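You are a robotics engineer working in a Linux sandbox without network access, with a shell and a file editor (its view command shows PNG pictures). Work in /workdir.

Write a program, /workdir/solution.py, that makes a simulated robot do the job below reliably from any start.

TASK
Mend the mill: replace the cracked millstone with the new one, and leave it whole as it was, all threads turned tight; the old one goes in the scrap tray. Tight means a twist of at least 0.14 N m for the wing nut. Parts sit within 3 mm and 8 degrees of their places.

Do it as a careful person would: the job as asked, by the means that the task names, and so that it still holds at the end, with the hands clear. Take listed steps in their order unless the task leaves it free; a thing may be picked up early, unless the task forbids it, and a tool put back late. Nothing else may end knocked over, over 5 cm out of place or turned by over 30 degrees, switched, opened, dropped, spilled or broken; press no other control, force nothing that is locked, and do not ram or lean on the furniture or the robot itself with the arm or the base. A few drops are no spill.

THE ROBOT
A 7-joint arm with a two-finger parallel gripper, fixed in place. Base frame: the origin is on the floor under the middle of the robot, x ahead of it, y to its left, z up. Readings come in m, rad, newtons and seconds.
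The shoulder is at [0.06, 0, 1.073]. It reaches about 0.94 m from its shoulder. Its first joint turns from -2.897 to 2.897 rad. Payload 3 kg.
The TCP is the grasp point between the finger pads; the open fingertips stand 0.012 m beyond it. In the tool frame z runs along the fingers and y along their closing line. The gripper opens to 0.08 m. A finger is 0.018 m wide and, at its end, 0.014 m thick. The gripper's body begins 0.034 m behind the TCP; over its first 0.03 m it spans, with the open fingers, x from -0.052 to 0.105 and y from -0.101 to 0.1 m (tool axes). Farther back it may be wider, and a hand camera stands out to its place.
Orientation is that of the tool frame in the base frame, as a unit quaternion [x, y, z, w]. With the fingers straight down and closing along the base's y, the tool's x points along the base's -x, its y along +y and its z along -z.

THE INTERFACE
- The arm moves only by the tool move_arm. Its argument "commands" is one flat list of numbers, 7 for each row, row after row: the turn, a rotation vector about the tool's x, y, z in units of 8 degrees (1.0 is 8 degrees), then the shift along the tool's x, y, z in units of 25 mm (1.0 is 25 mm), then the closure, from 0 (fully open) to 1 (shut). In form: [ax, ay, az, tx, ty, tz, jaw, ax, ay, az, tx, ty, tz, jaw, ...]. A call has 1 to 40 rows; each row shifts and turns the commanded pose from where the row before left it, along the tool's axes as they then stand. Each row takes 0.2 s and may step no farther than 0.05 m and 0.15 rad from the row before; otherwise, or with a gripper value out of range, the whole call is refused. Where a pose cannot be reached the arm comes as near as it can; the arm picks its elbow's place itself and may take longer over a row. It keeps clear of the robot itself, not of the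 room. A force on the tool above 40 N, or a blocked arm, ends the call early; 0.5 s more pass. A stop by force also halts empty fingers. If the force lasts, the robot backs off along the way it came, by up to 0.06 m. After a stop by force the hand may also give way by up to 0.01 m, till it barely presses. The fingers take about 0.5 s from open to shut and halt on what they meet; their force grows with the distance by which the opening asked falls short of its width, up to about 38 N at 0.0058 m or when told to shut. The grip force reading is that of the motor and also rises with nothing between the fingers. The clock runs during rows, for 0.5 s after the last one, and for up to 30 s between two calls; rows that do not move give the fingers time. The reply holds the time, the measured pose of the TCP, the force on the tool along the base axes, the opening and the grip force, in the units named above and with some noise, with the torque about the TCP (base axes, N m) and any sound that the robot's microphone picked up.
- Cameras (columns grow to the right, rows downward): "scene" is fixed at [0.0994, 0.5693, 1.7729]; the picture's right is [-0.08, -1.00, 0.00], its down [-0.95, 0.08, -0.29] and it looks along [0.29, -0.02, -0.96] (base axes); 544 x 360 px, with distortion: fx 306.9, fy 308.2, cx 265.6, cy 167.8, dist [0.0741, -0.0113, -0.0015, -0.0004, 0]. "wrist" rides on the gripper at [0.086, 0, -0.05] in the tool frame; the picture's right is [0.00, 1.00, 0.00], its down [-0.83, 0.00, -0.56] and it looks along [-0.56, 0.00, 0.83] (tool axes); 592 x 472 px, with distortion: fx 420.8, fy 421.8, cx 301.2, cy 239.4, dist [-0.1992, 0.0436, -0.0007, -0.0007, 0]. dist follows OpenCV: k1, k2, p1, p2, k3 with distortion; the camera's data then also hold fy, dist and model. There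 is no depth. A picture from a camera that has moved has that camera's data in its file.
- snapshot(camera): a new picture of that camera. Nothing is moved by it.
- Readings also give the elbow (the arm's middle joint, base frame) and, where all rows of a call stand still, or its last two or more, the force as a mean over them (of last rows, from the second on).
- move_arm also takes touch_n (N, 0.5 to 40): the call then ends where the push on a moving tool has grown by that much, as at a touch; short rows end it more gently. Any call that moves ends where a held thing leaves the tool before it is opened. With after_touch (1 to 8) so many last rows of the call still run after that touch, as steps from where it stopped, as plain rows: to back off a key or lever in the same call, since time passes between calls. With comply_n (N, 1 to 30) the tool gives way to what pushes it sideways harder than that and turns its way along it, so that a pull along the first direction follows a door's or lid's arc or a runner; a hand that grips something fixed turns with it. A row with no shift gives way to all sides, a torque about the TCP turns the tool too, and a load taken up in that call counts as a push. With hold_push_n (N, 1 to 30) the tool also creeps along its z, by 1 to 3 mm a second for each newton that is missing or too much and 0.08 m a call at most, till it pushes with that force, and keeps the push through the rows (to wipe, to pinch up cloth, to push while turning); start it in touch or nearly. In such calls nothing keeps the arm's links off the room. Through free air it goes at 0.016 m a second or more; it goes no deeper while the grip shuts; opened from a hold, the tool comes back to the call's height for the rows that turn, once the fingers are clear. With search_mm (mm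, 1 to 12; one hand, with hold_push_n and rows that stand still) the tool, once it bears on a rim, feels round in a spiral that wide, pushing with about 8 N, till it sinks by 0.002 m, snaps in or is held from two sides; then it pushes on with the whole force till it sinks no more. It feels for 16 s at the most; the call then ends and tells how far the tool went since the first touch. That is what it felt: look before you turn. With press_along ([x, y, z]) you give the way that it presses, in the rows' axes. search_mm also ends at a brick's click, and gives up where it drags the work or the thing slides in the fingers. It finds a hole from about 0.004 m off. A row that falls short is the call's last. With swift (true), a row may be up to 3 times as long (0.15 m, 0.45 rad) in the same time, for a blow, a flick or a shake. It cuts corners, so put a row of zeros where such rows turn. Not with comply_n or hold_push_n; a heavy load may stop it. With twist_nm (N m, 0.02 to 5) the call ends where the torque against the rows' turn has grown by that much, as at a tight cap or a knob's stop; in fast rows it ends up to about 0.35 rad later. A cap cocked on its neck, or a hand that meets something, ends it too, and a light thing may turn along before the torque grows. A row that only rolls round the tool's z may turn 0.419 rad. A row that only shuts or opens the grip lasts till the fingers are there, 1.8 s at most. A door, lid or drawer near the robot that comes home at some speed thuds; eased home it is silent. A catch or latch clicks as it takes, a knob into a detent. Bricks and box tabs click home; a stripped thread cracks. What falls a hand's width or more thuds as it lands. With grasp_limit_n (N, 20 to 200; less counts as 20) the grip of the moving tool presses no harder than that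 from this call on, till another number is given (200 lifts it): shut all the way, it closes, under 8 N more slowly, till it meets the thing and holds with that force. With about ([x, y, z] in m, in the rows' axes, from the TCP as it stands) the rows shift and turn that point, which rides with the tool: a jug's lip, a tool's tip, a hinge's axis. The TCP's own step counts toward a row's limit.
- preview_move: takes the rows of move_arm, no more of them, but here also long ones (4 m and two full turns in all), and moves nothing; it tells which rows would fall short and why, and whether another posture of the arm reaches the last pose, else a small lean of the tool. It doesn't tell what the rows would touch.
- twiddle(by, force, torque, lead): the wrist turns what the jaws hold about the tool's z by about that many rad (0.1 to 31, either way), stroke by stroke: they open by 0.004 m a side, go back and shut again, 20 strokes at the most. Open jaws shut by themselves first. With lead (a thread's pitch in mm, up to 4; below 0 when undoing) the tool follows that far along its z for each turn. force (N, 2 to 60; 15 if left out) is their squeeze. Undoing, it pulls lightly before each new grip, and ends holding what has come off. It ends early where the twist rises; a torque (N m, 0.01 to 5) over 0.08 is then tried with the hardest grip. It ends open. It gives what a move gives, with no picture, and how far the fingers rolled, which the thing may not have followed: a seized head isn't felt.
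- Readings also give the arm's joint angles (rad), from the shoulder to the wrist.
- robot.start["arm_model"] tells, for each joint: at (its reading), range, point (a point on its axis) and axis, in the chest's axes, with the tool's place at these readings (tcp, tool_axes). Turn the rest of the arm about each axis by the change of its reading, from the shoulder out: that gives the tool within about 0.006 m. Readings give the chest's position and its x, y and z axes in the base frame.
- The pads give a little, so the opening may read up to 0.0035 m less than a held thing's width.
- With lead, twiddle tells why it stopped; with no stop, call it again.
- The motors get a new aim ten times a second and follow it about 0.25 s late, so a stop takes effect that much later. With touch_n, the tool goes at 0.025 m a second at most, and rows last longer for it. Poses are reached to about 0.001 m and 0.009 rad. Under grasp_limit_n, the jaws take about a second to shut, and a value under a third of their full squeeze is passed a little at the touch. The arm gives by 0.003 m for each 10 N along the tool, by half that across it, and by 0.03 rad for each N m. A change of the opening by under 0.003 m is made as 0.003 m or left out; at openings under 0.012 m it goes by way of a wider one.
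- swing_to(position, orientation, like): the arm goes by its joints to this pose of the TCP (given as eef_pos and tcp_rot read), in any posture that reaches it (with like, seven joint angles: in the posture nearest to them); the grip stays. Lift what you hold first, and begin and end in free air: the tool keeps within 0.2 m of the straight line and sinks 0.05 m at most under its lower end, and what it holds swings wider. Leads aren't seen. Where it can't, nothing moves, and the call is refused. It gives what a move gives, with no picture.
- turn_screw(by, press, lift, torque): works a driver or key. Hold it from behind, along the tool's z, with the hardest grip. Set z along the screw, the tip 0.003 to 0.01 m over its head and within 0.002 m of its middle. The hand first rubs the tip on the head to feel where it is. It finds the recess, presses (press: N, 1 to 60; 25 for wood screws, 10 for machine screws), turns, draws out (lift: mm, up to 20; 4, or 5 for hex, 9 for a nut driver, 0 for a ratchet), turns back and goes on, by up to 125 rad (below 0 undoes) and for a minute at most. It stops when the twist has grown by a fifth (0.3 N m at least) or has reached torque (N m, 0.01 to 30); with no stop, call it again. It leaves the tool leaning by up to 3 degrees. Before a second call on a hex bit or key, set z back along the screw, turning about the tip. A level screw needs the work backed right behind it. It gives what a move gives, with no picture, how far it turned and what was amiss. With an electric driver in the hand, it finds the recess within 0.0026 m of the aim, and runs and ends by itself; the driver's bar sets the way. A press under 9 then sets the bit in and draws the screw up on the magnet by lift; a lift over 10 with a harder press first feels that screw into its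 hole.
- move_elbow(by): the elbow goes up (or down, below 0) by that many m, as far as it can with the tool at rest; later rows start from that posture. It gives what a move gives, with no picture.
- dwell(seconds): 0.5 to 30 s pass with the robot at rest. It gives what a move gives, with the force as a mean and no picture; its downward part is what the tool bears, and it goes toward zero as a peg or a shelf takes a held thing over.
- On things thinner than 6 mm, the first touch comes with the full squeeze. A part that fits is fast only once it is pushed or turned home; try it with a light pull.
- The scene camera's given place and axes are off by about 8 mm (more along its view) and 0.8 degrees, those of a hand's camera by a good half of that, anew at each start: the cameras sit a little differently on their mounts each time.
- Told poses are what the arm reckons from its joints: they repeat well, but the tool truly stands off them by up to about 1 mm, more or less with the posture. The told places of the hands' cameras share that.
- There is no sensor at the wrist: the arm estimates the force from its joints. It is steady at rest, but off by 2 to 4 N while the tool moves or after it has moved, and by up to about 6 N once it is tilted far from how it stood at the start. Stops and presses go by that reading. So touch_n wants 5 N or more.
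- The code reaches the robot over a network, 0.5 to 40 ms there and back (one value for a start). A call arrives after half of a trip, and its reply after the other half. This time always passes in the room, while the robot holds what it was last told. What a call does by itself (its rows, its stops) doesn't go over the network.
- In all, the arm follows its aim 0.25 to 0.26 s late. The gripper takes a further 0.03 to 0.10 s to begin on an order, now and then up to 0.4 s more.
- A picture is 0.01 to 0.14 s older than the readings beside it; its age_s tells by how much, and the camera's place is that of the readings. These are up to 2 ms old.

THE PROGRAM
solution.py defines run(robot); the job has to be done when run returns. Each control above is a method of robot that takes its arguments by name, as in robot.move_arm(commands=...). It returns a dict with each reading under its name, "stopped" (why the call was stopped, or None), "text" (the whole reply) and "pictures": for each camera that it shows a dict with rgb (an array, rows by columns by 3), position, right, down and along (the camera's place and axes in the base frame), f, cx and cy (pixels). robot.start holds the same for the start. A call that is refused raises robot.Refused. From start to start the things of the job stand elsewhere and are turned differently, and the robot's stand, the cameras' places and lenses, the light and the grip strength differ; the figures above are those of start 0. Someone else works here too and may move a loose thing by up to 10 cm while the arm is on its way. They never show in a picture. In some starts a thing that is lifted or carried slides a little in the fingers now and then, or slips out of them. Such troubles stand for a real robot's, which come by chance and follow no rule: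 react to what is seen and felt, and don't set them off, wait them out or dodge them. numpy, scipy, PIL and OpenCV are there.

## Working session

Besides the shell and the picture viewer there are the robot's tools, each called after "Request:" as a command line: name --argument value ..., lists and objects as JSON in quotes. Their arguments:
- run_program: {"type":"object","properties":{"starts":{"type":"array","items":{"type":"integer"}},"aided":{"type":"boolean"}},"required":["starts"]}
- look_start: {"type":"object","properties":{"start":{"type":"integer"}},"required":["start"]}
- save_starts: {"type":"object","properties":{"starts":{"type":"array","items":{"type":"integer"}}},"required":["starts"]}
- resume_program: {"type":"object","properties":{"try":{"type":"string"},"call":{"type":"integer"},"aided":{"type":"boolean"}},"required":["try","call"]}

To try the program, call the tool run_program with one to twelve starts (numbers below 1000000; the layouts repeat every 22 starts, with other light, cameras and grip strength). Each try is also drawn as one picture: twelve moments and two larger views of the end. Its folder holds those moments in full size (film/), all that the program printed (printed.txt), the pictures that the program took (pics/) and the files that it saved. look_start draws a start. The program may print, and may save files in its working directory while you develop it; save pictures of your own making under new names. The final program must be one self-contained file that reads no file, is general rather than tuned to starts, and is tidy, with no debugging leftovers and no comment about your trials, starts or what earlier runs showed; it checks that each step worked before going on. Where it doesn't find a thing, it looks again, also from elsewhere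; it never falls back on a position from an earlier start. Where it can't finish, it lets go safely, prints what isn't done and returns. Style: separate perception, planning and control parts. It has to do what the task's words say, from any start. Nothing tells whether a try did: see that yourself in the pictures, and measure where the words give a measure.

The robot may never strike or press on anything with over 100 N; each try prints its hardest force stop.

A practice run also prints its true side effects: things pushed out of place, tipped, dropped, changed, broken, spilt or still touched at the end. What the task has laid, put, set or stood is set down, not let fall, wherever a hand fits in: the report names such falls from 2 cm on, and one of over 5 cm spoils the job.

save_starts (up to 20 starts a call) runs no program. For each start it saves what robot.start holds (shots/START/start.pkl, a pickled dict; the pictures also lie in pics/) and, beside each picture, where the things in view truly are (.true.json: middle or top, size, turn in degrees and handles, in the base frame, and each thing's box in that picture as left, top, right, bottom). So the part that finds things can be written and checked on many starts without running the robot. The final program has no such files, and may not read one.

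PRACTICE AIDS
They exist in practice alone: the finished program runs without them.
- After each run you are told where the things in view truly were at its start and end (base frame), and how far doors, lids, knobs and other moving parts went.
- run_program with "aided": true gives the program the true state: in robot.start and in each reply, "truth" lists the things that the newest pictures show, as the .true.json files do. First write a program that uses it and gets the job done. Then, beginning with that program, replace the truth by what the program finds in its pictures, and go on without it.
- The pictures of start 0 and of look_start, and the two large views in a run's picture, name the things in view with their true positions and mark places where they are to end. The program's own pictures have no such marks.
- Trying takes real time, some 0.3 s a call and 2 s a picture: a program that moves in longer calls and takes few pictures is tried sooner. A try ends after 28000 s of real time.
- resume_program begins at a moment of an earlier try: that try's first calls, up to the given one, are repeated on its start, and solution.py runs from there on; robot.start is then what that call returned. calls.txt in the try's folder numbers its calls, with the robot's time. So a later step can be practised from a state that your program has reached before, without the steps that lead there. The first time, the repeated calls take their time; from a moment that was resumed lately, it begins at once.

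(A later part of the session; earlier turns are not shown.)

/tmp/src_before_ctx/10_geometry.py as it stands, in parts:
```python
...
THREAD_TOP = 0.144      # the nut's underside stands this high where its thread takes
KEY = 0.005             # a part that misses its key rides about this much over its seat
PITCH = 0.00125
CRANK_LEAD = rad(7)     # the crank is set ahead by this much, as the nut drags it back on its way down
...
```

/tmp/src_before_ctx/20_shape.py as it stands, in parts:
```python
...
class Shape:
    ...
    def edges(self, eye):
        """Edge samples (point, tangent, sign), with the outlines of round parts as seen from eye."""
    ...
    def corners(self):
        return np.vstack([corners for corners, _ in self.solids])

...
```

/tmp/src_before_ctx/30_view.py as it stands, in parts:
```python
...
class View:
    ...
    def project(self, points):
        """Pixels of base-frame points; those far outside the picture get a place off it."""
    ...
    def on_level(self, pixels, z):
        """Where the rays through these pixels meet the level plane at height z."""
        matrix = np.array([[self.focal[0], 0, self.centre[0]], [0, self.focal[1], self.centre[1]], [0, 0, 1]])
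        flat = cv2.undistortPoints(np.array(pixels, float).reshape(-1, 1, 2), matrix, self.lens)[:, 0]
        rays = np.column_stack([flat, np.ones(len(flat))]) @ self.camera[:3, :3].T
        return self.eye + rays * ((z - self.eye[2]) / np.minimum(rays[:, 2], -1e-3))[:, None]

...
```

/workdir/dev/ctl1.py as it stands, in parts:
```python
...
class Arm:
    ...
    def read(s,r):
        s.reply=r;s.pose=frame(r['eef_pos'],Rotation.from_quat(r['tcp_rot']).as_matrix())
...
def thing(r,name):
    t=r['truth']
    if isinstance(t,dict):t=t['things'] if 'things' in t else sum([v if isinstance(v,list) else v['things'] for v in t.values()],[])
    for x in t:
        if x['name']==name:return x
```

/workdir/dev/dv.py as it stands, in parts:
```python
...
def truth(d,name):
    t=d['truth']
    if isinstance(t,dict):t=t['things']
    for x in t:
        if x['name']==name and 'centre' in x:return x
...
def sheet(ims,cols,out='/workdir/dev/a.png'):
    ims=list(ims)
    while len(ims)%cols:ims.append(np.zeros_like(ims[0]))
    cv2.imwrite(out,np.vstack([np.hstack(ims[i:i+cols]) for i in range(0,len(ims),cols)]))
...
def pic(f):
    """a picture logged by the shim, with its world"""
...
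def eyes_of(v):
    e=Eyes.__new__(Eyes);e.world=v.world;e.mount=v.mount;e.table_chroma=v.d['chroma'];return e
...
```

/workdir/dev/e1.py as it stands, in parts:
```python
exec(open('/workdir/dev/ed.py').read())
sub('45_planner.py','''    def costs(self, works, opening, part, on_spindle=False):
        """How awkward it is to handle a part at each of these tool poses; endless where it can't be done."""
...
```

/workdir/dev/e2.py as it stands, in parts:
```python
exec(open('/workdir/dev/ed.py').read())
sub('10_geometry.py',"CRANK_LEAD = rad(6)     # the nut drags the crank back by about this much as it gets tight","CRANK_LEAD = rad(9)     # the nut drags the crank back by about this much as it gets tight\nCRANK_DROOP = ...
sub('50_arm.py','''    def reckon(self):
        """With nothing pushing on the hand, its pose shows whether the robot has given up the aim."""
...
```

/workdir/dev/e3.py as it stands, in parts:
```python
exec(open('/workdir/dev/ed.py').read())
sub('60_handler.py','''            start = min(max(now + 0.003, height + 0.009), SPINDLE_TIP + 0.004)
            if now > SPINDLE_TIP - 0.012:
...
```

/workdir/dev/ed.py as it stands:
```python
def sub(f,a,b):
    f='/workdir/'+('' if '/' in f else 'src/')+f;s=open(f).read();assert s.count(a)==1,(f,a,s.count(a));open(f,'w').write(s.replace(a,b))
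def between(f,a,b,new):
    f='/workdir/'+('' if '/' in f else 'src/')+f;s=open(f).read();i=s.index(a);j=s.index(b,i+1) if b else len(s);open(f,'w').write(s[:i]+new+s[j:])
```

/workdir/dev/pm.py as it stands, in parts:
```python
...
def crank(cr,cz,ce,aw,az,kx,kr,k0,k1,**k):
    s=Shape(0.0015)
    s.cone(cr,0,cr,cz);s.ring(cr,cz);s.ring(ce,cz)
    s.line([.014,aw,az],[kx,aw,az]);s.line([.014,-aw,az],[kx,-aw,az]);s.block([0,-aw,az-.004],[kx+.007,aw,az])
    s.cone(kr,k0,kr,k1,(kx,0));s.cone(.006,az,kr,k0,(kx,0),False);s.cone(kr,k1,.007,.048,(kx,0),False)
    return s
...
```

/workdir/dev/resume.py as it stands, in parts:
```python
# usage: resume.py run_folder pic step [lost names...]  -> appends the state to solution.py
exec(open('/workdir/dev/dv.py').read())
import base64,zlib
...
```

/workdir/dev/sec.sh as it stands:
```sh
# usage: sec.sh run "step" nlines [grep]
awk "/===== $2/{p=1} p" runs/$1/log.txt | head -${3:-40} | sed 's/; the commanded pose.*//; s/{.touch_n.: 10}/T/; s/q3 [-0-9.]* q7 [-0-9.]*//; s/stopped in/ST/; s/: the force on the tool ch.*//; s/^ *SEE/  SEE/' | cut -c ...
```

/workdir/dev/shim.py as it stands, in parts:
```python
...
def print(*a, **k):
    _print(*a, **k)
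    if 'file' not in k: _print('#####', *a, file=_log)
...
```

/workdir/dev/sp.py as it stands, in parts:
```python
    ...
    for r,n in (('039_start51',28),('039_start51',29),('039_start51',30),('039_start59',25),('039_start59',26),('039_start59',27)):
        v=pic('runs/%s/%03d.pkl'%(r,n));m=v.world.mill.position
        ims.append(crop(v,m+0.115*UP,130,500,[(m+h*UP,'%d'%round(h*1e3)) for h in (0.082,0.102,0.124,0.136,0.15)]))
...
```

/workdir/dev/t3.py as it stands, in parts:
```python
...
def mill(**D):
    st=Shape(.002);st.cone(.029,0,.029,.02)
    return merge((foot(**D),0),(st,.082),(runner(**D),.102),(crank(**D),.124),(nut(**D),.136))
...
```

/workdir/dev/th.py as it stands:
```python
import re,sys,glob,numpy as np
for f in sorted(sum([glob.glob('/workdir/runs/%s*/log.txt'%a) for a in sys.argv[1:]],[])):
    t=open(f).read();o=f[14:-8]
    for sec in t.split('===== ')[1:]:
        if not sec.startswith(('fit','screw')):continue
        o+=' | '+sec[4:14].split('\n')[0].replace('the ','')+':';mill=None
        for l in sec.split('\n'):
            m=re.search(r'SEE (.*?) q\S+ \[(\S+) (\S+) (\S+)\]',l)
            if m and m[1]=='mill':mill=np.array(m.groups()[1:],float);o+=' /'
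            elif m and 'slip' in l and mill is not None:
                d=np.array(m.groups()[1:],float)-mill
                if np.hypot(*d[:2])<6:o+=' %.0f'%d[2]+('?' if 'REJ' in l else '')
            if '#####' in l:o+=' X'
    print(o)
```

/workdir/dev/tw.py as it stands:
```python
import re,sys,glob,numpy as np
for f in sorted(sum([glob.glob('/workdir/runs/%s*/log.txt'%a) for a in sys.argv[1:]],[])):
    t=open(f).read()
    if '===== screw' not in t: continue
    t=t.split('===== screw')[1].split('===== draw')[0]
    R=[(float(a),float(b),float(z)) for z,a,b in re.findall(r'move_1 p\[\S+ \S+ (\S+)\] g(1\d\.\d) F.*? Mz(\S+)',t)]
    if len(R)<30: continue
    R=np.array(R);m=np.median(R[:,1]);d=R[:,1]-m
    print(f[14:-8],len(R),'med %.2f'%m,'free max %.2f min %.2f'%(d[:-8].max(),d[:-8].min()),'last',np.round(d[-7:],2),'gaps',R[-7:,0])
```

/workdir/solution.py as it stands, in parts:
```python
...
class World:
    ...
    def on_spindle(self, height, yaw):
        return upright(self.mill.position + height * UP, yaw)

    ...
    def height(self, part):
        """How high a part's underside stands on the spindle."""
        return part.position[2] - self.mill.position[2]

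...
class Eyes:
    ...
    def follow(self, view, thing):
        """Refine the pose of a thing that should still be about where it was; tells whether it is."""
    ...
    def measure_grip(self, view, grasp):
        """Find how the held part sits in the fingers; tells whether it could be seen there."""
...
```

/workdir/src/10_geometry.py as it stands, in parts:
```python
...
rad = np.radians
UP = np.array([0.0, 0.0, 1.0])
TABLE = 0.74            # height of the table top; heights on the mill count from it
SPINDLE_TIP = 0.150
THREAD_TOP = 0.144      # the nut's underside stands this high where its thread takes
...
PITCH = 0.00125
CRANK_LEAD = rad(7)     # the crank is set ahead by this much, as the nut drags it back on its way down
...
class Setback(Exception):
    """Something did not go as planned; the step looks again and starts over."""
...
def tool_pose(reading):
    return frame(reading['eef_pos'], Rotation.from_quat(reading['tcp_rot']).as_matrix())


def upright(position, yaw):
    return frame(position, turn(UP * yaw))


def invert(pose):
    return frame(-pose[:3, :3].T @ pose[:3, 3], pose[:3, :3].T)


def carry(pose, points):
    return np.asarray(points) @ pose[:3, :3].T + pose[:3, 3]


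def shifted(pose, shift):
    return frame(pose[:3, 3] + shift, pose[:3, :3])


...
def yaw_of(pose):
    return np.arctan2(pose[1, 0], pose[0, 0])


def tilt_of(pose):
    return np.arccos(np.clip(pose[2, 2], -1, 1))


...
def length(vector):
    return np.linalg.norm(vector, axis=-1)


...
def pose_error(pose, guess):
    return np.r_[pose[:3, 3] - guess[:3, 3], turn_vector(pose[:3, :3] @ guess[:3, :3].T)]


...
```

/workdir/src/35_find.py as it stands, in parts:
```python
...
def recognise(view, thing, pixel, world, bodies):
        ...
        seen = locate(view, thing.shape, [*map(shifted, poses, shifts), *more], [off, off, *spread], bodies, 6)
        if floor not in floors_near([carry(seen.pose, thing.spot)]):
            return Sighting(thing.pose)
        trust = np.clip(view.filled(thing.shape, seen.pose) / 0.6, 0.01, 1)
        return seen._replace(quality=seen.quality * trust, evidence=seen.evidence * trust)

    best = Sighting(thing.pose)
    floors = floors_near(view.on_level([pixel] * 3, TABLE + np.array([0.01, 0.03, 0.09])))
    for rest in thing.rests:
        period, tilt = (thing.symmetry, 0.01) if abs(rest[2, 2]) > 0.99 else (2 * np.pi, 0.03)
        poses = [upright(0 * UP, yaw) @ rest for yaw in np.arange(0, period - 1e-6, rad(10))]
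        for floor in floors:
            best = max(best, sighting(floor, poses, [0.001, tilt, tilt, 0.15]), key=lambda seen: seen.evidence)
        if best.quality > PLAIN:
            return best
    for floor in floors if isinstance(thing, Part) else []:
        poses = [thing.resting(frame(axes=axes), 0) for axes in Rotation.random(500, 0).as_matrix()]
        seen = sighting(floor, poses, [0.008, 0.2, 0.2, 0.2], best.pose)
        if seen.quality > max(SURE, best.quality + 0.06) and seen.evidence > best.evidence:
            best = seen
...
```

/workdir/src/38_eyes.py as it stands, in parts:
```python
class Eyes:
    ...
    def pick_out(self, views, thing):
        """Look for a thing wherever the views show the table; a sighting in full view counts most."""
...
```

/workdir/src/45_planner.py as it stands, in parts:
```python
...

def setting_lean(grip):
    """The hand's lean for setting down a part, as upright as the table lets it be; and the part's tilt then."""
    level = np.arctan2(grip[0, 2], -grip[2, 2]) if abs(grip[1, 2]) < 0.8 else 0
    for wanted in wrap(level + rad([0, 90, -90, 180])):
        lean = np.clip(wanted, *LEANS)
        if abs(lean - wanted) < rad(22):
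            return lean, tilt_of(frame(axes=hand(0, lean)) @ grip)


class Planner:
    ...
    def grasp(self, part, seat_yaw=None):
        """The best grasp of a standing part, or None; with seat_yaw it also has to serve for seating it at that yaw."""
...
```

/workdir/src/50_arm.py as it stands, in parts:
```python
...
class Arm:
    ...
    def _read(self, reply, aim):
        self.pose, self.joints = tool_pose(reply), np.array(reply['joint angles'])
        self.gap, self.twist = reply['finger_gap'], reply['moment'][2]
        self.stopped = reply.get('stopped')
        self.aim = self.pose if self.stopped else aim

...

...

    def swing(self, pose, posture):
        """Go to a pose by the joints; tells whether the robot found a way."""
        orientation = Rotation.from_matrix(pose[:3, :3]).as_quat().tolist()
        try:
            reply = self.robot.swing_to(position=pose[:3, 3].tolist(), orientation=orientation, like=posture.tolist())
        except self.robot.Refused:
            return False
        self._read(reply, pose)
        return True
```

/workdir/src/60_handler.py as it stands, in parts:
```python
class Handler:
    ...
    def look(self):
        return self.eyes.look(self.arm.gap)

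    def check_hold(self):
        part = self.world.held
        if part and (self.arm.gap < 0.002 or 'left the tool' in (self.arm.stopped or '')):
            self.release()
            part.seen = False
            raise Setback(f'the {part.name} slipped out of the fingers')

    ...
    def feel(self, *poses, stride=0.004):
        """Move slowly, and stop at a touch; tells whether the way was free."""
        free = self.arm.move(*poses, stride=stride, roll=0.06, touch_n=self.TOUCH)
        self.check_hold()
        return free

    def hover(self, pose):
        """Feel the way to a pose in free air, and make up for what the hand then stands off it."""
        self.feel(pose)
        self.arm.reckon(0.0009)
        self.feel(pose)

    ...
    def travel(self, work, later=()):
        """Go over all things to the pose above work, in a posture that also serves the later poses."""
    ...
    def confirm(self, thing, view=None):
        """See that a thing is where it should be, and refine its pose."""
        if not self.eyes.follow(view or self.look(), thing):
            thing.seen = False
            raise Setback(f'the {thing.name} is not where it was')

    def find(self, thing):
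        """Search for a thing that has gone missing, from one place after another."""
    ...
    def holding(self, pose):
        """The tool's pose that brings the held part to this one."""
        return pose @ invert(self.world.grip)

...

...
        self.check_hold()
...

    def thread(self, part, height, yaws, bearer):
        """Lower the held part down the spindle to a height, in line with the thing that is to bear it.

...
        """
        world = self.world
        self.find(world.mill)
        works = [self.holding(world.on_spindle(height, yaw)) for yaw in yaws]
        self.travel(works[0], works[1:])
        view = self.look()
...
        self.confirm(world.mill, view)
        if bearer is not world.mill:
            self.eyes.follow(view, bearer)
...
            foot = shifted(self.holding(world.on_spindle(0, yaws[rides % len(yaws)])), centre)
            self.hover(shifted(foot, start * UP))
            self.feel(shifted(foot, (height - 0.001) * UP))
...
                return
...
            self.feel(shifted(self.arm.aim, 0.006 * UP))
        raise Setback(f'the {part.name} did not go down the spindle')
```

```bash
cd /workdir; python - <<'E'
exec(open('dev/ed.py').read())
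between('45_planner.py',"def probe(","def setting_lean(",'')
sub('50_arm.py','''    def swing(self, pose, posture):''','''    def seek_hole(self):
        """Bear down lightly and feel round in a spiral till the held part sinks, as far as it will."""
        reply = self.robot.move_arm(commands=([0.0] * 6 + [1.0]) * 10, hold_push_n=6, search_mm=2.5,
                                    press_along=(-UP @ self.pose[:3, :3]).tolist())
        self._read(reply, tool_pose(reply))

    def swing(self, pose, posture):''')
between('60_handler.py',"    def thread(",None,'''    def check_grip(self, view=None):
        """See how the held part sits in the fingers, and that it is still good for fitting; returns its height."""
        self.check_hold()
        seen = self.eyes.measure_grip(view or self.look(), self.grasp)
        slip = pose_error(self.world.grip, invert(self.grasp.tool))
        if not seen or length(slip[:3]) > 0.012 or abs(slip[4]) > rad(14):
            raise Setback(f'the {self.world.held.name} has shifted between the fingers')
        return self.world.height(self.world.held)

    def thread(self, part, height, yaws, bearer):
        """Lower the held part down the spindle to a height, in line with the thing that is to bear it.

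        Where it rides on its key the next yaw is tried; where else it is caught, the hand feels round for the way.
        """
        world = self.world
        self.find(world.mill)
        works = [self.holding(world.on_spindle(height, yaw)) for yaw in yaws]
        self.travel(works[0], works[1:])
        view = self.look()
        self.check_grip(view)
        self.confirm(world.mill, view)
        if bearer is not world.mill:
            self.eyes.follow(view, bearer)
        centre, start, rides = (bearer.position - world.mill.position) * [1, 1, 0], SPINDLE_TIP + 0.004, 0
        for _ in range(3 + 2 * len(yaws)):
            foot = shifted(self.holding(world.on_spindle(0, yaws[rides % len(yaws)])), centre)
            self.hover(shifted(foot, start * UP))
            self.feel(shifted(foot, (height - 0.001) * UP))
            over = self.check_grip() - height
            if over > (KEY if rides < len(yaws) - 1 else SEATED):
                self.arm.seek_hole()
                over = self.check_grip() - height
            if over < SEATED:
                return
            start, rides = height + over + 0.006, rides + (over < KEY)
            self.feel(shifted(self.arm.aim, 0.006 * UP))
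        raise Setback(f'the {part.name} did not go down the spindle')


''')
sub('10_geometry.py',"KEY = 0.005             # a part that misses its key rides about this much over its seat\n","SEATED = 0.002          # a part counts as seated within this height of its seat\nKEY = 0.008             # one that misses its key rides less than this over its seat\n")
E
grep -n "KEY" src/*.py; bash dev/build.sh; python -c "import ast;ast.parse(open('solution.py').read())"; bash dev/sec.sh 044_start52 "fit the new" 40 "SEE|###"
```

```text
src/10_geometry.py:18:KEY = 0.008             # one that misses its key rides less than this over its seat
src/60_handler.py:227:            if over > (KEY if rides < len(yaws) - 1 else SEATED):
src/60_handler.py:232:            start, rides = height + over + 0.006, rides + (over < KEY)
1831 solution.py
  SEE new stone q0.99 [480.5 230.2 740.2] yaw[8.5] tilt[0.4] ERR [-0.5 0.1 0.2] yaw [0.5] truetilt 0  
  SEE new stone q0.99 [481.2 230.2 739.4] yaw[8.5] tilt[0.3] ERR [0.1 0.2 -0.6] yaw [0.5] truetilt 0  
  SEE new stone q1.00 [764.4 -107.0 900.1] yaw[93.0] tilt[0.2] ERR [-0.6 0.9 -0.9] yaw [0.0] truetilt 0 slip [-0.7 0.4 0.2] [-0.1 -0.2 -0.3] 
  SEE mill q0.93 [764.3 -108.0 739.3] yaw[-87.0] tilt[0.0] ERR [-0.7 1.0 -0.7] yaw [-0.0] truetilt 0  
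  SEE new stone q0.99 [764.4 -108.0 826.4] yaw[93.0] tilt[0.8] ERR [-0.6 0.1 -0.6] yaw [-0.0] truetilt 1 slip [-0.5 0.4 0.5] [-0.0 0.2 -0.4] 
  SEE new stone q0.99 [764.0 -107.6 826.9] yaw[73.1] tilt[0.3] ERR [-1.0 0.4 -1.1] yaw [0.1] truetilt 0 slip [-0.4 0.7 0.4] [0.0 0.4 -0.4] 
  SEE new stone q1.00 [763.7 -107.5 822.8] yaw[113.4] tilt[0.2] ERR [-0.2 0.6 -1.2] yaw [0.4] truetilt 1 slip [-0.7 0.1 0.2] [-0.0 0.2 -0.3] 
```

Request:
run_program --starts '[51,53,55,56,57,58]' --aided true

```text
start 51: the program ran to its end; ended at 840 s after 658 calls; force stops 0; side effects: none; picture: runs/048_start51/film.png
truly, at the start (base frame, m): seed mill foot middle [0.659, -0.001, 0.815], turned -128.0 degrees; new millstone middle [0.853, 0.245, 0.75], turned 55.0 degrees; runner stone middle [0.659, -0.001, 0.856], turned -128.0 degrees; mill crank middle [0.634, -0.034, 0.887], turned -128.0 degrees; wing nut middle [0.659, -0.001, 0.888], turned -128.0 degrees; cracked millstone middle [0.659, -0.001, 0.832], turned -128.0 degrees; scrap tray top [0.77, -0.24, 0.744], turned -90.0 degrees
truly, at the end (base frame, m): seed mill foot middle [0.659, 0.0, 0.815], turned -128.0 degrees; new millstone middle [0.66, 0.0, 0.832], turned -68.0 degrees; runner stone middle [0.66, 0.0, 0.856], turned -128.0 degrees; mill crank middle [0.633, -0.031, 0.887], turned -131.0 degrees; wing nut middle [0.659, 0.0, 0.888], turned 139.0 degrees; cracked millstone middle [0.77, -0.24, 0.754], turned 39.0 degrees; scrap tray top [0.77, -0.24, 0.744], turned -90.0 degrees
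The mill is mended.

start 53: the program ran to its end; ended at 821 s after 650 calls; force stops 0; side effects: none; picture: runs/048_start53/film.png
truly, at the start (base frame, m): seed mill foot middle [0.577, -0.018, 0.815], turned -51.0 degrees; new millstone middle [0.742, 0.202, 0.75], turned 59.0 degrees; runner stone middle [0.577, -0.018, 0.856], turned -51.0 degrees; mill crank middle [0.604, -0.051, 0.887], turned -51.0 degrees; wing nut middle [0.577, -0.018, 0.888], turned -51.0 degrees; cracked millstone middle [0.577, -0.018, 0.832], turned -51.0 degrees; scrap tray top [0.77, -0.24, 0.744], turned -90.0 degrees
truly, at the end (base frame, m): seed mill foot middle [0.577, -0.018, 0.815], turned -51.0 degrees; new millstone middle [0.578, -0.019, 0.832], turned 9.0 degrees; runner stone middle [0.577, -0.018, 0.856], turned -49.0 degrees; mill crank middle [0.603, -0.051, 0.887], turned -53.0 degrees; wing nut middle [0.577, -0.018, 0.888], turned 133.0 degrees; cracked millstone middle [0.77, -0.237, 0.754], turned -56.0 degrees; scrap tray top [0.77, -0.24, 0.744], turned -90.0 degrees
The mill is mended.

start 55: the program ran to its end; ended at 757 s after 615 calls; force stops 0; side effects: none; picture: runs/048_start55/film.png
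truly, at the start (base frame, m): seed mill foot middle [0.548, -0.055, 0.815], turned -85.0 degrees; new millstone middle [0.647, 0.105, 0.75], turned -176.0 degrees; runner stone middle [0.548, -0.055, 0.856], turned -85.0 degrees; mill crank middle [0.552, -0.097, 0.887], turned -85.0 degrees; wing nut middle [0.548, -0.055, 0.888], turned -85.0 degrees; cracked millstone middle [0.548, -0.055, 0.832], turned -85.0 degrees; scrap tray top [0.67, -0.34, 0.744], turned -90.0 degrees
truly, at the end (base frame, m): seed mill foot middle [0.548, -0.055, 0.815], turned -85.0 degrees; new millstone middle [0.549, -0.056, 0.832], turned 94.0 degrees; runner stone middle [0.548, -0.055, 0.856], turned -84.0 degrees; mill crank middle [0.55, -0.097, 0.887], turned -88.0 degrees; wing nut middle [0.548, -0.055, 0.888], turned 131.0 degrees; cracked millstone middle [0.675, -0.337, 0.754], turned 24.0 degrees; scrap tray top [0.67, -0.34, 0.744], turned -90.0 degrees
The mill is mended.

start 56: the program ran to its end; ended at 2240 s after 1079 calls; force stops 0; side effects: none; picture: runs/048_start56/film.png
truly, at the start (base frame, m): seed mill foot middle [0.624, -0.008, 0.815], turned -73.0 degrees; new millstone middle [0.58, 0.202, 0.75], turned 64.0 degrees; runner stone middle [0.624, -0.008, 0.856], turned -73.0 degrees; mill crank middle [0.637, -0.048, 0.887], turned -73.0 degrees; wing nut middle [0.624, -0.008, 0.888], turned -73.0 degrees; cracked millstone middle [0.624, -0.008, 0.832], turned -73.0 degrees; scrap tray top [0.67, -0.24, 0.744], turned -90.0 degrees
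truly, at the end (base frame, m): seed mill foot middle [0.624, -0.007, 0.815], turned -73.0 degrees; new millstone middle [0.625, -0.007, 0.832], turned -13.0 degrees; runner stone middle [0.624, -0.007, 0.856], turned -73.0 degrees; mill crank middle [0.635, -0.047, 0.887], turned -76.0 degrees; wing nut middle [0.624, -0.007, 0.888], turned 136.0 degrees; cracked millstone middle [0.669, -0.241, 0.754], turned -129.0 degrees; scrap tray top [0.67, -0.24, 0.744], turned -90.0 degrees
fit the crank: the crank is not where it was
fit the crank: the crank is not where it was
fit the crank: the crank is not where it was
fit the crank: the crank is not where it was
fit the crank: the crank is not where it was
fit the crank: the crank is not where it was
fit the crank: the crank is not where it was
fit the crank: the crank has turned between the fingers
fit the crank: the crank is not where it was
fit the crank: the crank is not where it was
The mill is mended.

start 57: the program ran to its end; ended at 806 s after 648 calls; force stops 0; side effects: none; picture: runs/048_start57/film.png
truly, at the start (base frame, m): seed mill foot middle [0.519, 0.456, 0.815], turned -66.0 degrees; new millstone middle [0.318, 0.696, 0.75], turned -99.0 degrees; runner stone middle [0.519, 0.456, 0.856], turned -66.0 degrees; mill crank middle [0.536, 0.417, 0.887], turned -66.0 degrees; wing nut middle [0.519, 0.456, 0.888], turned -66.0 degrees; cracked millstone middle [0.519, 0.456, 0.832], turned -66.0 degrees; scrap tray top [0.749, 0.34, 0.744], turned -45.0 degrees
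truly, at the end (base frame, m): seed mill foot middle [0.518, 0.455, 0.815], turned -66.0 degrees; new millstone middle [0.518, 0.455, 0.832], turned 173.0 degrees; runner stone middle [0.518, 0.456, 0.856], turned -66.0 degrees; mill crank middle [0.535, 0.417, 0.887], turned -68.0 degrees; wing nut middle [0.518, 0.455, 0.888], turned -178.0 degrees; cracked millstone middle [0.75, 0.339, 0.754], turned 81.0 degrees; scrap tray top [0.75, 0.34, 0.744], turned -45.0 degrees
The mill is mended.

start 58: the program ran to its end; ended at 883 s after 694 calls; force stops 0; side effects: none; picture: runs/048_start58/film.png
truly, at the start (base frame, m): seed mill foot middle [0.528, 0.572, 0.815], turned -76.0 degrees; new millstone middle [0.303, 0.519, 0.75], turned 79.0 degrees; runner stone middle [0.528, 0.572, 0.856], turned -76.0 degrees; mill crank middle [0.538, 0.531, 0.887], turned -76.0 degrees; wing nut middle [0.528, 0.572, 0.888], turned -76.0 degrees; cracked millstone middle [0.528, 0.572, 0.832], turned -76.0 degrees; scrap tray top [0.679, 0.339, 0.744], turned -45.0 degrees
truly, at the end (base frame, m): seed mill foot middle [0.527, 0.572, 0.815], turned -76.0 degrees; new millstone middle [0.527, 0.572, 0.832], turned 104.0 degrees; runner stone middle [0.527, 0.573, 0.856], turned -77.0 degrees; mill crank middle [0.536, 0.532, 0.887], turned -79.0 degrees; wing nut middle [0.527, 0.572, 0.888], turned 8.0 degrees; cracked millstone middle [0.678, 0.339, 0.754], turned 67.0 degrees; scrap tray top [0.679, 0.34, 0.744], turned -45.0 degrees
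fit the crank: the crank slipped out of the fingers
The mill is mended.
```

```bash
cd /workdir; python dev/th.py 048; python dev/tw.py 048; grep -c search_mm runs/048*/log.txt
```

```text
048_start51 | new st: / 82 | runner: / 147 102 | crank: / 131 132 124 | w on w: / 144
048_start53 | new st: / 141 87 82 | runner: / 148 102 | crank: / 124 | w on w: / 148 144
048_start55 | new st: / 82 | runner: / 103 | crank: / 124 | w on w: / 144
048_start56 | new st: / 82 | runner: / 102 | crank: X X X X X X X X X X / 124 | w on w: / 143
048_start57 | new st: / 88 82 | runner: / 102 | crank: / 129 126 | w on w: / 144
048_start58 | new st: / 87 87 82 | runner: / 102 | crank: X / 124 | w on w: / 144
048_start51 242 med 0.00 free max 0.27 min -0.23 last [0.32 0.37 0.22 0.23 0.13 0.09 1.36] gaps [16.1 16.1 16.1 16.5 16.5 16.7 17.6]
048_start53 238 med 0.28 free max 0.24 min -0.30 last [0.4  0.33 0.29 0.39 0.36 0.66 1.16] gaps [16.  16.2 16.3 16.5 16.6 17.  17.1]
048_start55 228 med 0.00 free max 0.25 min -0.24 last [0.11 0.22 0.25 0.35 0.42 0.65 1.02] gaps [16.2 16.4 16.6 16.8 16.8 17.  17.2]
048_start56 229 med -0.14 free max 0.22 min -0.22 last [0.17 0.21 0.22 0.15 0.24 0.54 0.86] gaps [16.2 16.4 16.6 16.6 16.8 17.2 17.4]
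048_start57 246 med 0.04 free max 0.33 min -0.28 last [0.37 0.33 0.35 0.18 0.16 0.41 0.72] gaps [16.3 16.5 16.7 16.8 17.  17.2 17.5]
048_start58 240 med 0.12 free max 0.18 min -0.19 last [0.34 0.38 0.31 0.4  0.47 0.55 1.09] gaps [16.1 16.1 16.4 16.4 16.7 17.  17. ]
runs/048_start51/log.txt:2
runs/048_start53/log.txt:3
runs/048_start55/log.txt:0
runs/048_start56/log.txt:0
runs/048_start57/log.txt:1
runs/048_start58/log.txt:0
```

```bash
cd /workdir; bash dev/sec.sh 048_start56 "take off the crank" 26 "SEE|###|pic"; echo ...; bash dev/sec.sh 048_start56 "fit the crank" 600 "SEE|###|pic" | cut -c1-140 | head -90
```

```text
c169 pic 012
  SEE crank q0.87 [623.4 -6.4 867.1] yaw[-70.2] tilt[12.3] ERR [0.3 -0.2 -1.3] yaw [-0.2] truetilt 12  
c172 pic 013
  SEE crank q0.80 [623.3 -6.5 867.1] yaw[-70.2] tilt[12.1] ERR [-0.0 -0.3 -1.2] yaw [-0.2] truetilt 12  
c180 pic 014
  SEE crank q0.84 [685.9 184.8 820.4] yaw[-20.9] tilt[1.7] ERR [-0.2 -0.4 -1.6] yaw [0.1] truetilt 2 slip [0.2 -0.1 -0.4] [1.7 0.3 0.4] 
...
c278 pic 034
  SEE crank q0.10 [697.8 185.9 740.2] yaw[0.3] tilt[0.1] ERR [10.3 -27.9 11.2] yaw [-4.7] truetilt 91  REJECTED
##### fit the crank: the crank is not where it was
c283 pic 035
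  SEE crank q0.77 [685.4 236.7 757.2] yaw[0.3] tilt[102.9] ERR [-1.7 -0.5 6.9] yaw [-4.7] truetilt 91  
c288 pic 036
  SEE crank q0.39 [686.4 240.1 754.1] yaw[-0.4] tilt[88.5] ERR [-1.3 1.8 3.3] yaw [-5.4] truetilt 91  REJECTED
c293 pic 037
  SEE crank q0.88 [682.5 234.1 754.5] yaw[5.5] tilt[89.5] ERR [-2.9 0.2 3.7] yaw [0.5] truetilt 91  
c298 pic 038
  SEE crank q0.33 [688.1 218.4 755.8] yaw[10.3] tilt[157.6] ERR [6.1 11.1 -3.9] yaw [5.3] truetilt 91  REJECTED
c302 pic 039
  SEE crank q0.81 [693.7 238.0 753.7] yaw[4.1] tilt[95.3] ERR [7.8 3.2 -2.2] yaw [-0.9] truetilt 91  
c308 pic 040
  SEE crank q0.76 [705.7 233.8 744.7] yaw[24.4] tilt[79.9] ERR [-3.6 4.3 32.5] yaw [19.4] truetilt 91  
c314 pic 041
  SEE crank q0.36 [698.0 231.7 753.8] yaw[5.4] tilt[79.9] ERR [-17.5 -3.4 41.6] yaw [0.4] truetilt 91  REJECTED
##### fit the crank: the crank is not where it was
c317 pic 042
  SEE crank q0.88 [685.2 236.1 754.1] yaw[3.6] tilt[94.6] ERR [-0.9 0.8 0.7] yaw [-1.4] truetilt 91  
c322 pic 043
  SEE crank q0.47 [687.0 236.1 753.2] yaw[0.8] tilt[93.0] ERR [-0.1 -1.3 -0.6] yaw [-4.2] truetilt 91  REJECTED
c327 pic 044
  SEE crank q0.78 [718.0 238.3 761.1] yaw[25.1] tilt[80.9] ERR [6.7 8.1 49.6] yaw [20.1] truetilt 91  
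c334 pic 045
  SEE crank q0.78 [685.7 236.0 754.4] yaw[3.4] tilt[95.1] ERR [-0.5 0.6 1.7] yaw [-1.6] truetilt 91  
c342 pic 046
  SEE crank q0.61 [680.3 234.6 754.9] yaw[8.3] tilt[95.1] ERR [-4.1 3.0 2.1] yaw [3.3] truetilt 91  
c345 pic 047
  SEE crank q0.46 [676.8 240.1 750.5] yaw[0.2] tilt[95.4] ERR [-10.6 2.3 -3.5] yaw [-4.8] truetilt 91  REJECTED
##### fit the crank: the crank is not where it was
c350 pic 048
  SEE crank q0.86 [685.2 236.0 754.0] yaw[3.6] tilt[94.7] ERR [-0.8 0.8 0.3] yaw [-1.4] truetilt 91  
c355 pic 049
  SEE crank q0.40 [686.8 240.6 753.9] yaw[-0.2] tilt[88.5] ERR [-0.7 2.5 2.0] yaw [-5.2] truetilt 91  REJECTED
c360 pic 050
  SEE crank q0.80 [717.6 238.1 766.4] yaw[31.8] tilt[79.9] ERR [3.1 8.4 56.3] yaw [26.8] truetilt 91  
c365 pic 051
  SEE crank q0.31 [783.4 226.2 756.0] yaw[180.0] tilt[157.5] ERR [6.9 11.7 -3.3] yaw [175.0] truetilt 91  REJECTED
c369 pic 052
  SEE crank q0.88 [697.5 236.4 753.9] yaw[4.1] tilt[93.9] ERR [11.5 1.4 -1.3] yaw [-0.9] truetilt 91  
c375 pic 053
  SEE crank q0.45 [686.4 234.2 753.5] yaw[0.5] tilt[89.8] ERR [-0.9 -3.5 1.4] yaw [-4.5] truetilt 91  REJECTED
c379 pic 054
  SEE crank q0.86 [683.6 233.3 753.6] yaw[4.7] tilt[91.0] ERR [-2.1 -1.3 -1.0] yaw [-0.3] truetilt 91  
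c385 pic 055
  SEE crank q0.73 [702.1 233.9 743.7] yaw[23.1] tilt[81.1] ERR [-7.4 3.7 31.4] yaw [18.1] truetilt 91  
c391 pic 056
  SEE crank q0.39 [702.8 237.0 753.8] yaw[5.2] tilt[81.2] ERR [-12.6 1.5 41.4] yaw [0.2] truetilt 91  REJECTED
##### fit the crank: the crank is not where it was
c394 pic 057
  SEE crank q0.85 [685.2 235.9 753.6] yaw[3.9] tilt[93.7] ERR [-0.8 0.9 0.1] yaw [-1.1] truetilt 91  
c399 pic 058
  SEE crank q0.23 [693.2 234.4 739.9] yaw[3.4] tilt[0.3] ERR [5.7 22.7 10.8] yaw [-1.6] truetilt 91  REJECTED
c403 pic 059
  SEE crank q0.78 [711.8 238.6 767.1] yaw[27.1] tilt[79.9] ERR [0.7 9.1 55.8] yaw [22.1] truetilt 91  
c411 pic 060
  SEE crank q0.69 [683.9 235.7 754.2] yaw[3.7] tilt[94.1] ERR [-2.1 0.4 1.0] yaw [-1.3] truetilt 91  
c419 pic 061
  SEE crank q0.60 [681.6 234.4 754.2] yaw[7.1] tilt[94.3] ERR [-3.2 1.8 0.7] yaw [2.1] truetilt 91  
c422 pic 062
  SEE crank q0.47 [678.2 237.3 752.0] yaw[-0.3] tilt[94.4] ERR [-9.4 -0.9 -2.3] yaw [-4.3] truetilt 91  REJECTED
##### fit the crank: the crank is not where it was
c428 pic 063
  SEE crank q0.81 [687.8 234.2 753.9] yaw[4.2] tilt[91.5] ERR [2.0 -0.7 1.4] yaw [0.2] truetilt 91  
c434 pic 064
  SEE crank q0.19 [698.1 233.2 756.1] yaw[-0.3] tilt[159.1] ERR [16.4 19.9 -4.6] yaw [-4.3] truetilt 91  REJECTED
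c439 pic 065
  SEE crank q0.79 [708.6 237.9 765.2] yaw[30.5] tilt[79.9] ERR [-4.9 8.3 54.8] yaw [26.5] truetilt 91  
c446 pic 066
  SEE crank q0.74 [685.0 235.7 754.3] yaw[3.5] tilt[94.3] ERR [-1.1 0.3 1.9] yaw [-0.5] truetilt 91  
c454 pic 067
  SEE crank q0.56 [679.9 234.6 754.7] yaw[7.8] tilt[94.3] ERR [-4.7 2.5 2.2] yaw [3.8] truetilt 91  
c457 pic 068
  SEE crank q0.44 [681.9 240.2 750.8] yaw[-3.2] tilt[94.7] ERR [-7.0 -0.1 -2.7] yaw [-7.2] truetilt 91  REJECTED
##### fit the crank: the crank is not where it was
c462 pic 069
  SEE crank q0.88 [684.3 235.4 753.8] yaw[3.9] tilt[95.0] ERR [-1.6 0.4 -0.3] yaw [-0.1] truetilt 91  
c467 pic 070
  SEE crank q0.43 [685.0 234.2 753.7] yaw[8.1] tilt[89.9] ERR [0.4 2.2 2.8] yaw [4.1] truetilt 91  REJECTED
c472 pic 071
  SEE crank q0.83 [681.3 232.9 756.1] yaw[6.2] tilt[81.0] ERR [-3.9 -0.2 7.2] yaw [2.2] truetilt 91  
c480 pic 072
  SEE crank q0.70 [685.0 236.5 753.8] yaw[3.4] tilt[95.3] ERR [-1.1 1.1 0.6] yaw [-0.6] truetilt 91  
c488 pic 073
  SEE crank q0.53 [679.9 234.7 755.1] yaw[8.1] tilt[95.2] ERR [-4.6 2.9 2.0] yaw [4.1] truetilt 91  
c491 pic 074
  SEE crank q0.42 [674.8 242.6 751.3] yaw[-4.6] tilt[95.5] ERR [-14.7 1.4 -3.1] yaw [-8.6] truetilt 91  REJECTED
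##### fit the crank: the crank is not where it was
c496 pic 075
```

```bash
cd /workdir; cat > dev/c56.py <<'E'
exec(open('/workdir/dev/dv.py').read())
ims=[]
for n in map(int,sys.argv[2:]):
    v=pic('runs/%s/%03d.pkl'%(sys.argv[1],n));nx=pic('runs/%s/%03d.pkl'%(sys.argv[1],n+1))
    t=truth(v.d,'mill crank');c=np.array(t['centre']);p=v.project(c);h=60*0.25/length(c-v.eye)*2.0
    im=(255*(v.d['rgb'][:,:,::-1]/255.)**0.8).astype(np.uint8);sx=400/2/h;x0,y0=p-h
    im=cv2.warpAffine(im,np.array([[sx,0,-sx*x0],[0,sx,-sx*y0]]),(400,400),flags=cv2.INTER_CUBIC)
    T=nx.world.crank.pose;m=v.edges(v.world.crank.shape,T)
    for x,y in v.project(carry(T,m[:,:3]))[::2]:cv2.circle(im,(int((x-x0)*sx*8),int((y-y0)*sx*8)),8,(255,0,255),-1,cv2.LINE_AA,3)
    cv2.putText(im,v.name[-14:],(3,14),0,0.45,(0,255,255),1);ims.append(im)
print(t)
sheet(ims,4)
E
python dev/c56.py 048_start56 15 34 35 36 37 38 40 42 43 45 46 47
```

```text
{'name': 'mill crank', 'centre': [0.729, 0.214, 0.753], 'size': [0.111, 0.029, 0.048], 'yaw': 5.0, 'tilt': 91, 'foot_top_z': [0.737, 0.77]}
```

View /workdir/dev/a.png

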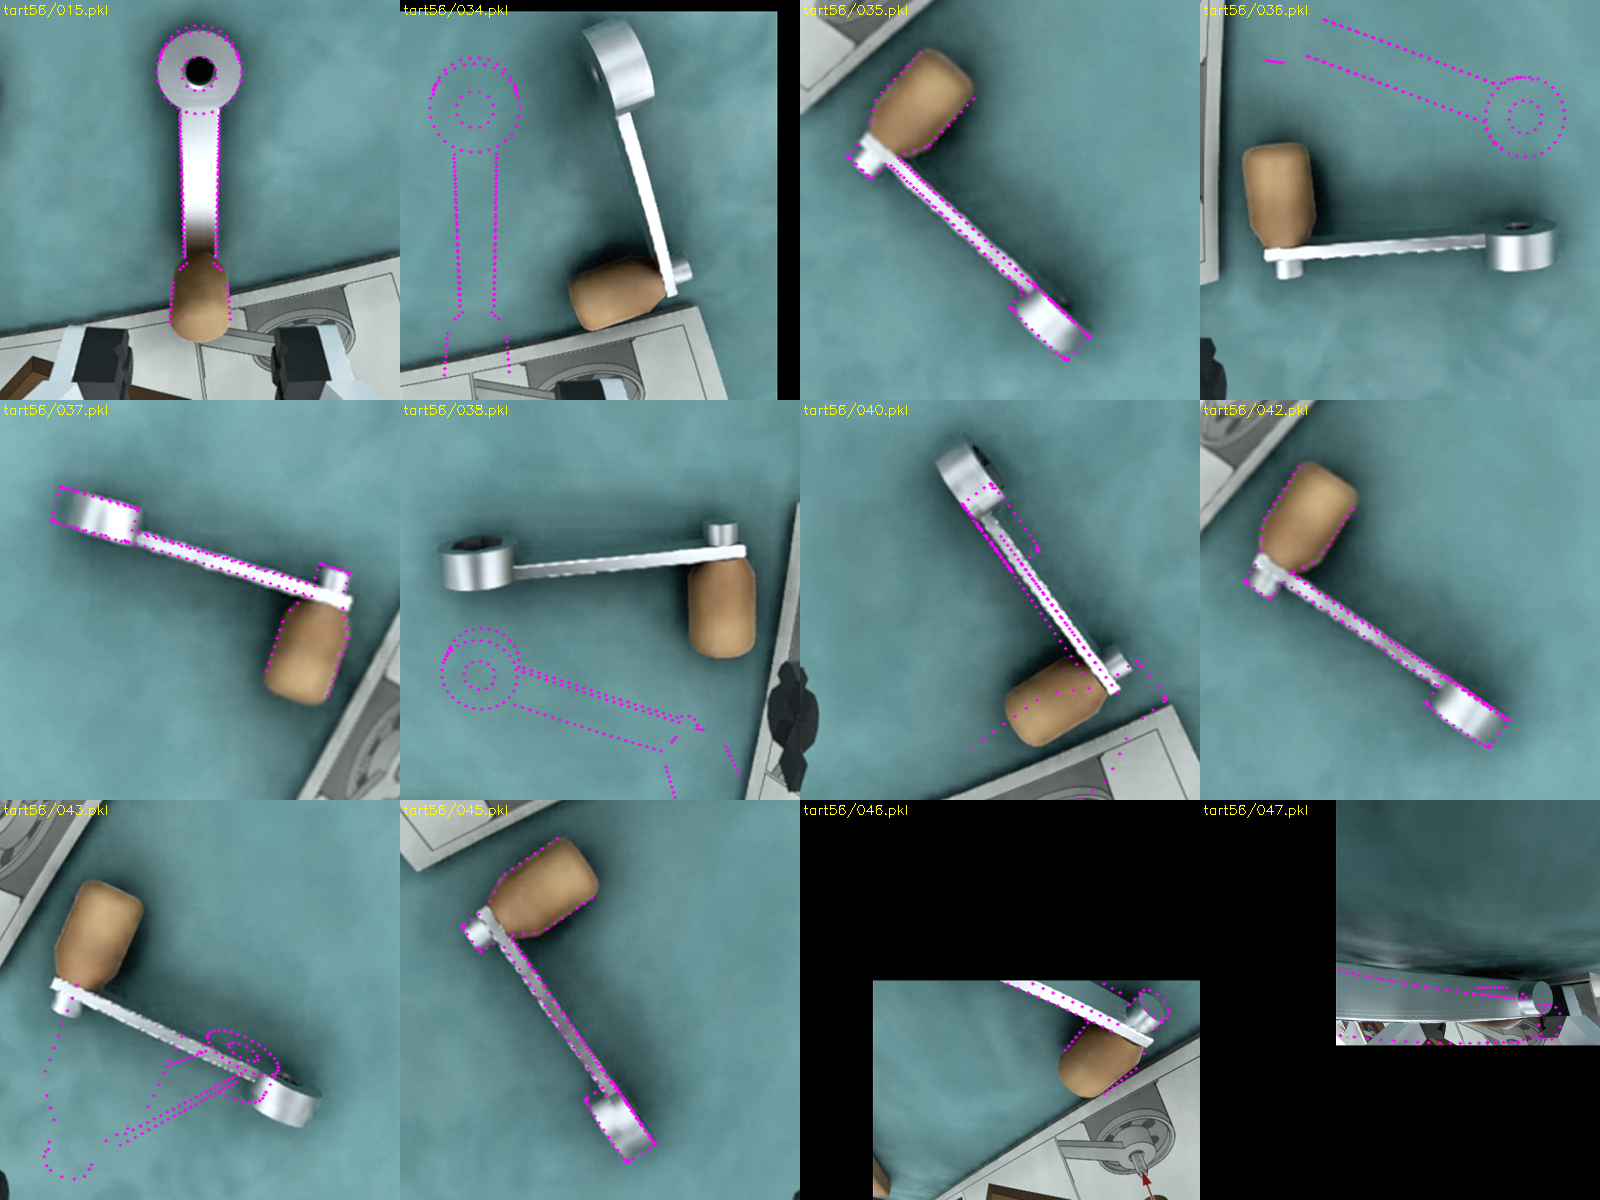

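```bash
cd /workdir; cat dev/u2.py | head -40; python - <<'E'
exec(open('dev/ed.py').read())
sub('35_find.py','''    for rest in thing.rests:
        period, tilt = (thing.symmetry, 0.01) if abs(rest[2, 2]) > 0.99 else (2 * np.pi, 0.03)
        poses = [upright(0 * UP, yaw) @ rest for yaw in np.arange(0, period - 1e-6, rad(10))]
''','''    radius = length(thing.shape.corners() - thing.spot).max()
    step = min(rad(10), 9 * length(view.on_level(pixel, TABLE) - view.eye)[0] / view.focal[0] / radius)
    for rest in thing.rests:
        period, tilt = (thing.symmetry, 0.01) if abs(rest[2, 2]) > 0.99 else (2 * np.pi, 0.0006 / radius)
        poses = [upright(0 * UP, yaw) @ rest for yaw in np.arange(0, period - 1e-6, step)]
''')
E
cat > dev/c57.py <<'E'
exec(open('/workdir/dev/dv.py').read())
import multiprocessing as mp
def one(n):
    v=pic('runs/048_start56/%03d.pkl'%n);e=eyes_of(v);c=v.world.crank;c.seen=False;res=[];acc=e.accept
    e.accept=lambda t,s:(res.append(s),acc(t,s))[1]
    t0=time.process_time();e.pick_out([v],c);s=res[-1];t=truth(v.d,'mill crank')
    return n,s,'%d q%.2f err %s yaw %.1f tilt %.1f t%.1f'%(n,s.quality,np.round((carry(s.pose,[.0415,0,.024])-t['centre'])*1e3,1),np.degrees(yaw_of(s.pose)),np.degrees(tilt_of(s.pose)),time.process_time()-t0)
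if __name__=='__main__':
    P={}
    with mp.Pool(2) as p:
        for n,s,o in p.imap(one,[35,36,37,38,39,40,42,43,44,45,49,50,51,52,53,55,58,59,60,64]):print(o);P[n]=s.pose
    for n,m in ((45,46),(60,61)):
        pose=P[n]
        for k in (m,m+1):
            v=pic('runs/048_start56/%03d.pkl'%k);e=eyes_of(v);c=v.world.crank;c.pose=pose;res=[];acc=e.accept
            e.accept=lambda t,s:(res.append(s),acc(t,s))[1]
            e.follow(v,c);s=res[-1];pose=c.pose;t=truth(v.d,'mill crank')
            print('follow',k,'q%.2f'%s.quality,np.round((carry(s.pose,[.0415,0,.024])-t['centre'])*1e3,1),np.degrees([yaw_of(s.pose),tilt_of(s.pose)]))
E
OMP_NUM_THREADS=1 python dev/c57.py
```

```text
exec(open('/workdir/dev/dv.py').read())
ims=[]
for f in sys.argv[1:]:
    v=pic(f);ims.append(overlay(v,[],scale=1))
sheet(ims,min(3,len(ims)))
35 q0.81 err [ 0.2 -2.4 15.1] yaw -4.7 tilt 101.7 t11.8
36 q0.58 err [ 0.2 -0.2  1.1] yaw 3.7 tilt 90.3 t35.2
37 q0.89 err [-2.5  0.2  2.8] yaw 5.4 tilt 89.9 t2.5
38 q0.42 err [ 7.3 -2.7  0.7] yaw 6.7 tilt 90.2 t36.3
39 q0.84 err [ 5.8 -2.3 23.2] yaw 1.7 tilt 102.7 t6.1
40 q0.76 err [-3.6  4.3 32.5] yaw 24.4 tilt 79.9 t37.0
42 q0.83 err [ 0.6 -1.7 22.6] yaw -0.4 tilt 96.4 t11.4
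43 q0.59 err [-1.1 -0.1  0.3] yaw 3.6 tilt 90.3 t37.9
44 q0.78 err [ 6.7  8.1 49.6] yaw 25.1 tilt 80.9 t11.9
45 q0.76 err [-0.3  0.4  3.4] yaw 3.1 tilt 95.6 t30.0
49 q0.51 err [-1.4 -0.1  1.5] yaw 3.8 tilt 90.4 t37.8
50 q0.80 err [ 3.1  8.4 56.3] yaw 31.8 tilt 79.9 t12.1
51 q0.31 err [13.1  9.  11.3] yaw 3.8 tilt 0.3 t26.7
52 q0.80 err [-0.6 -0.2  1.9] yaw 4.5 tilt 90.3 t1.8
53 q0.55 err [-2.2  0.3  2.5] yaw 5.3 tilt 90.2 t37.9
55 q0.73 err [-7.4  3.7 31.4] yaw 23.1 tilt 81.1 t36.2
58 q0.46 err [ 1.6 -0.2  2.4] yaw 3.7 tilt 90.0 t35.6
59 q0.78 err [ 0.7  9.1 55.8] yaw 27.1 tilt 79.9 t11.3
60 q0.62 err [-0.8  0.8  2.1] yaw 4.3 tilt 90.4 t27.2
64 q0.57 err [-0.3 -1.   1.8] yaw 3.5 tilt 90.3 t37.3
follow 46 q0.49 [-5.7  3.9  3.1] [10.1345 95.6568]
follow 47 q0.38 [-24.6   7.8   8.4] [12.5289 95.4598]
follow 61 q0.64 [-3.7  1.8  2.1] [ 5.9505 90.5405]
follow 62 q0.52 [-7.4 -0.8 -1.1] [ 1.5048 90.5989]
```

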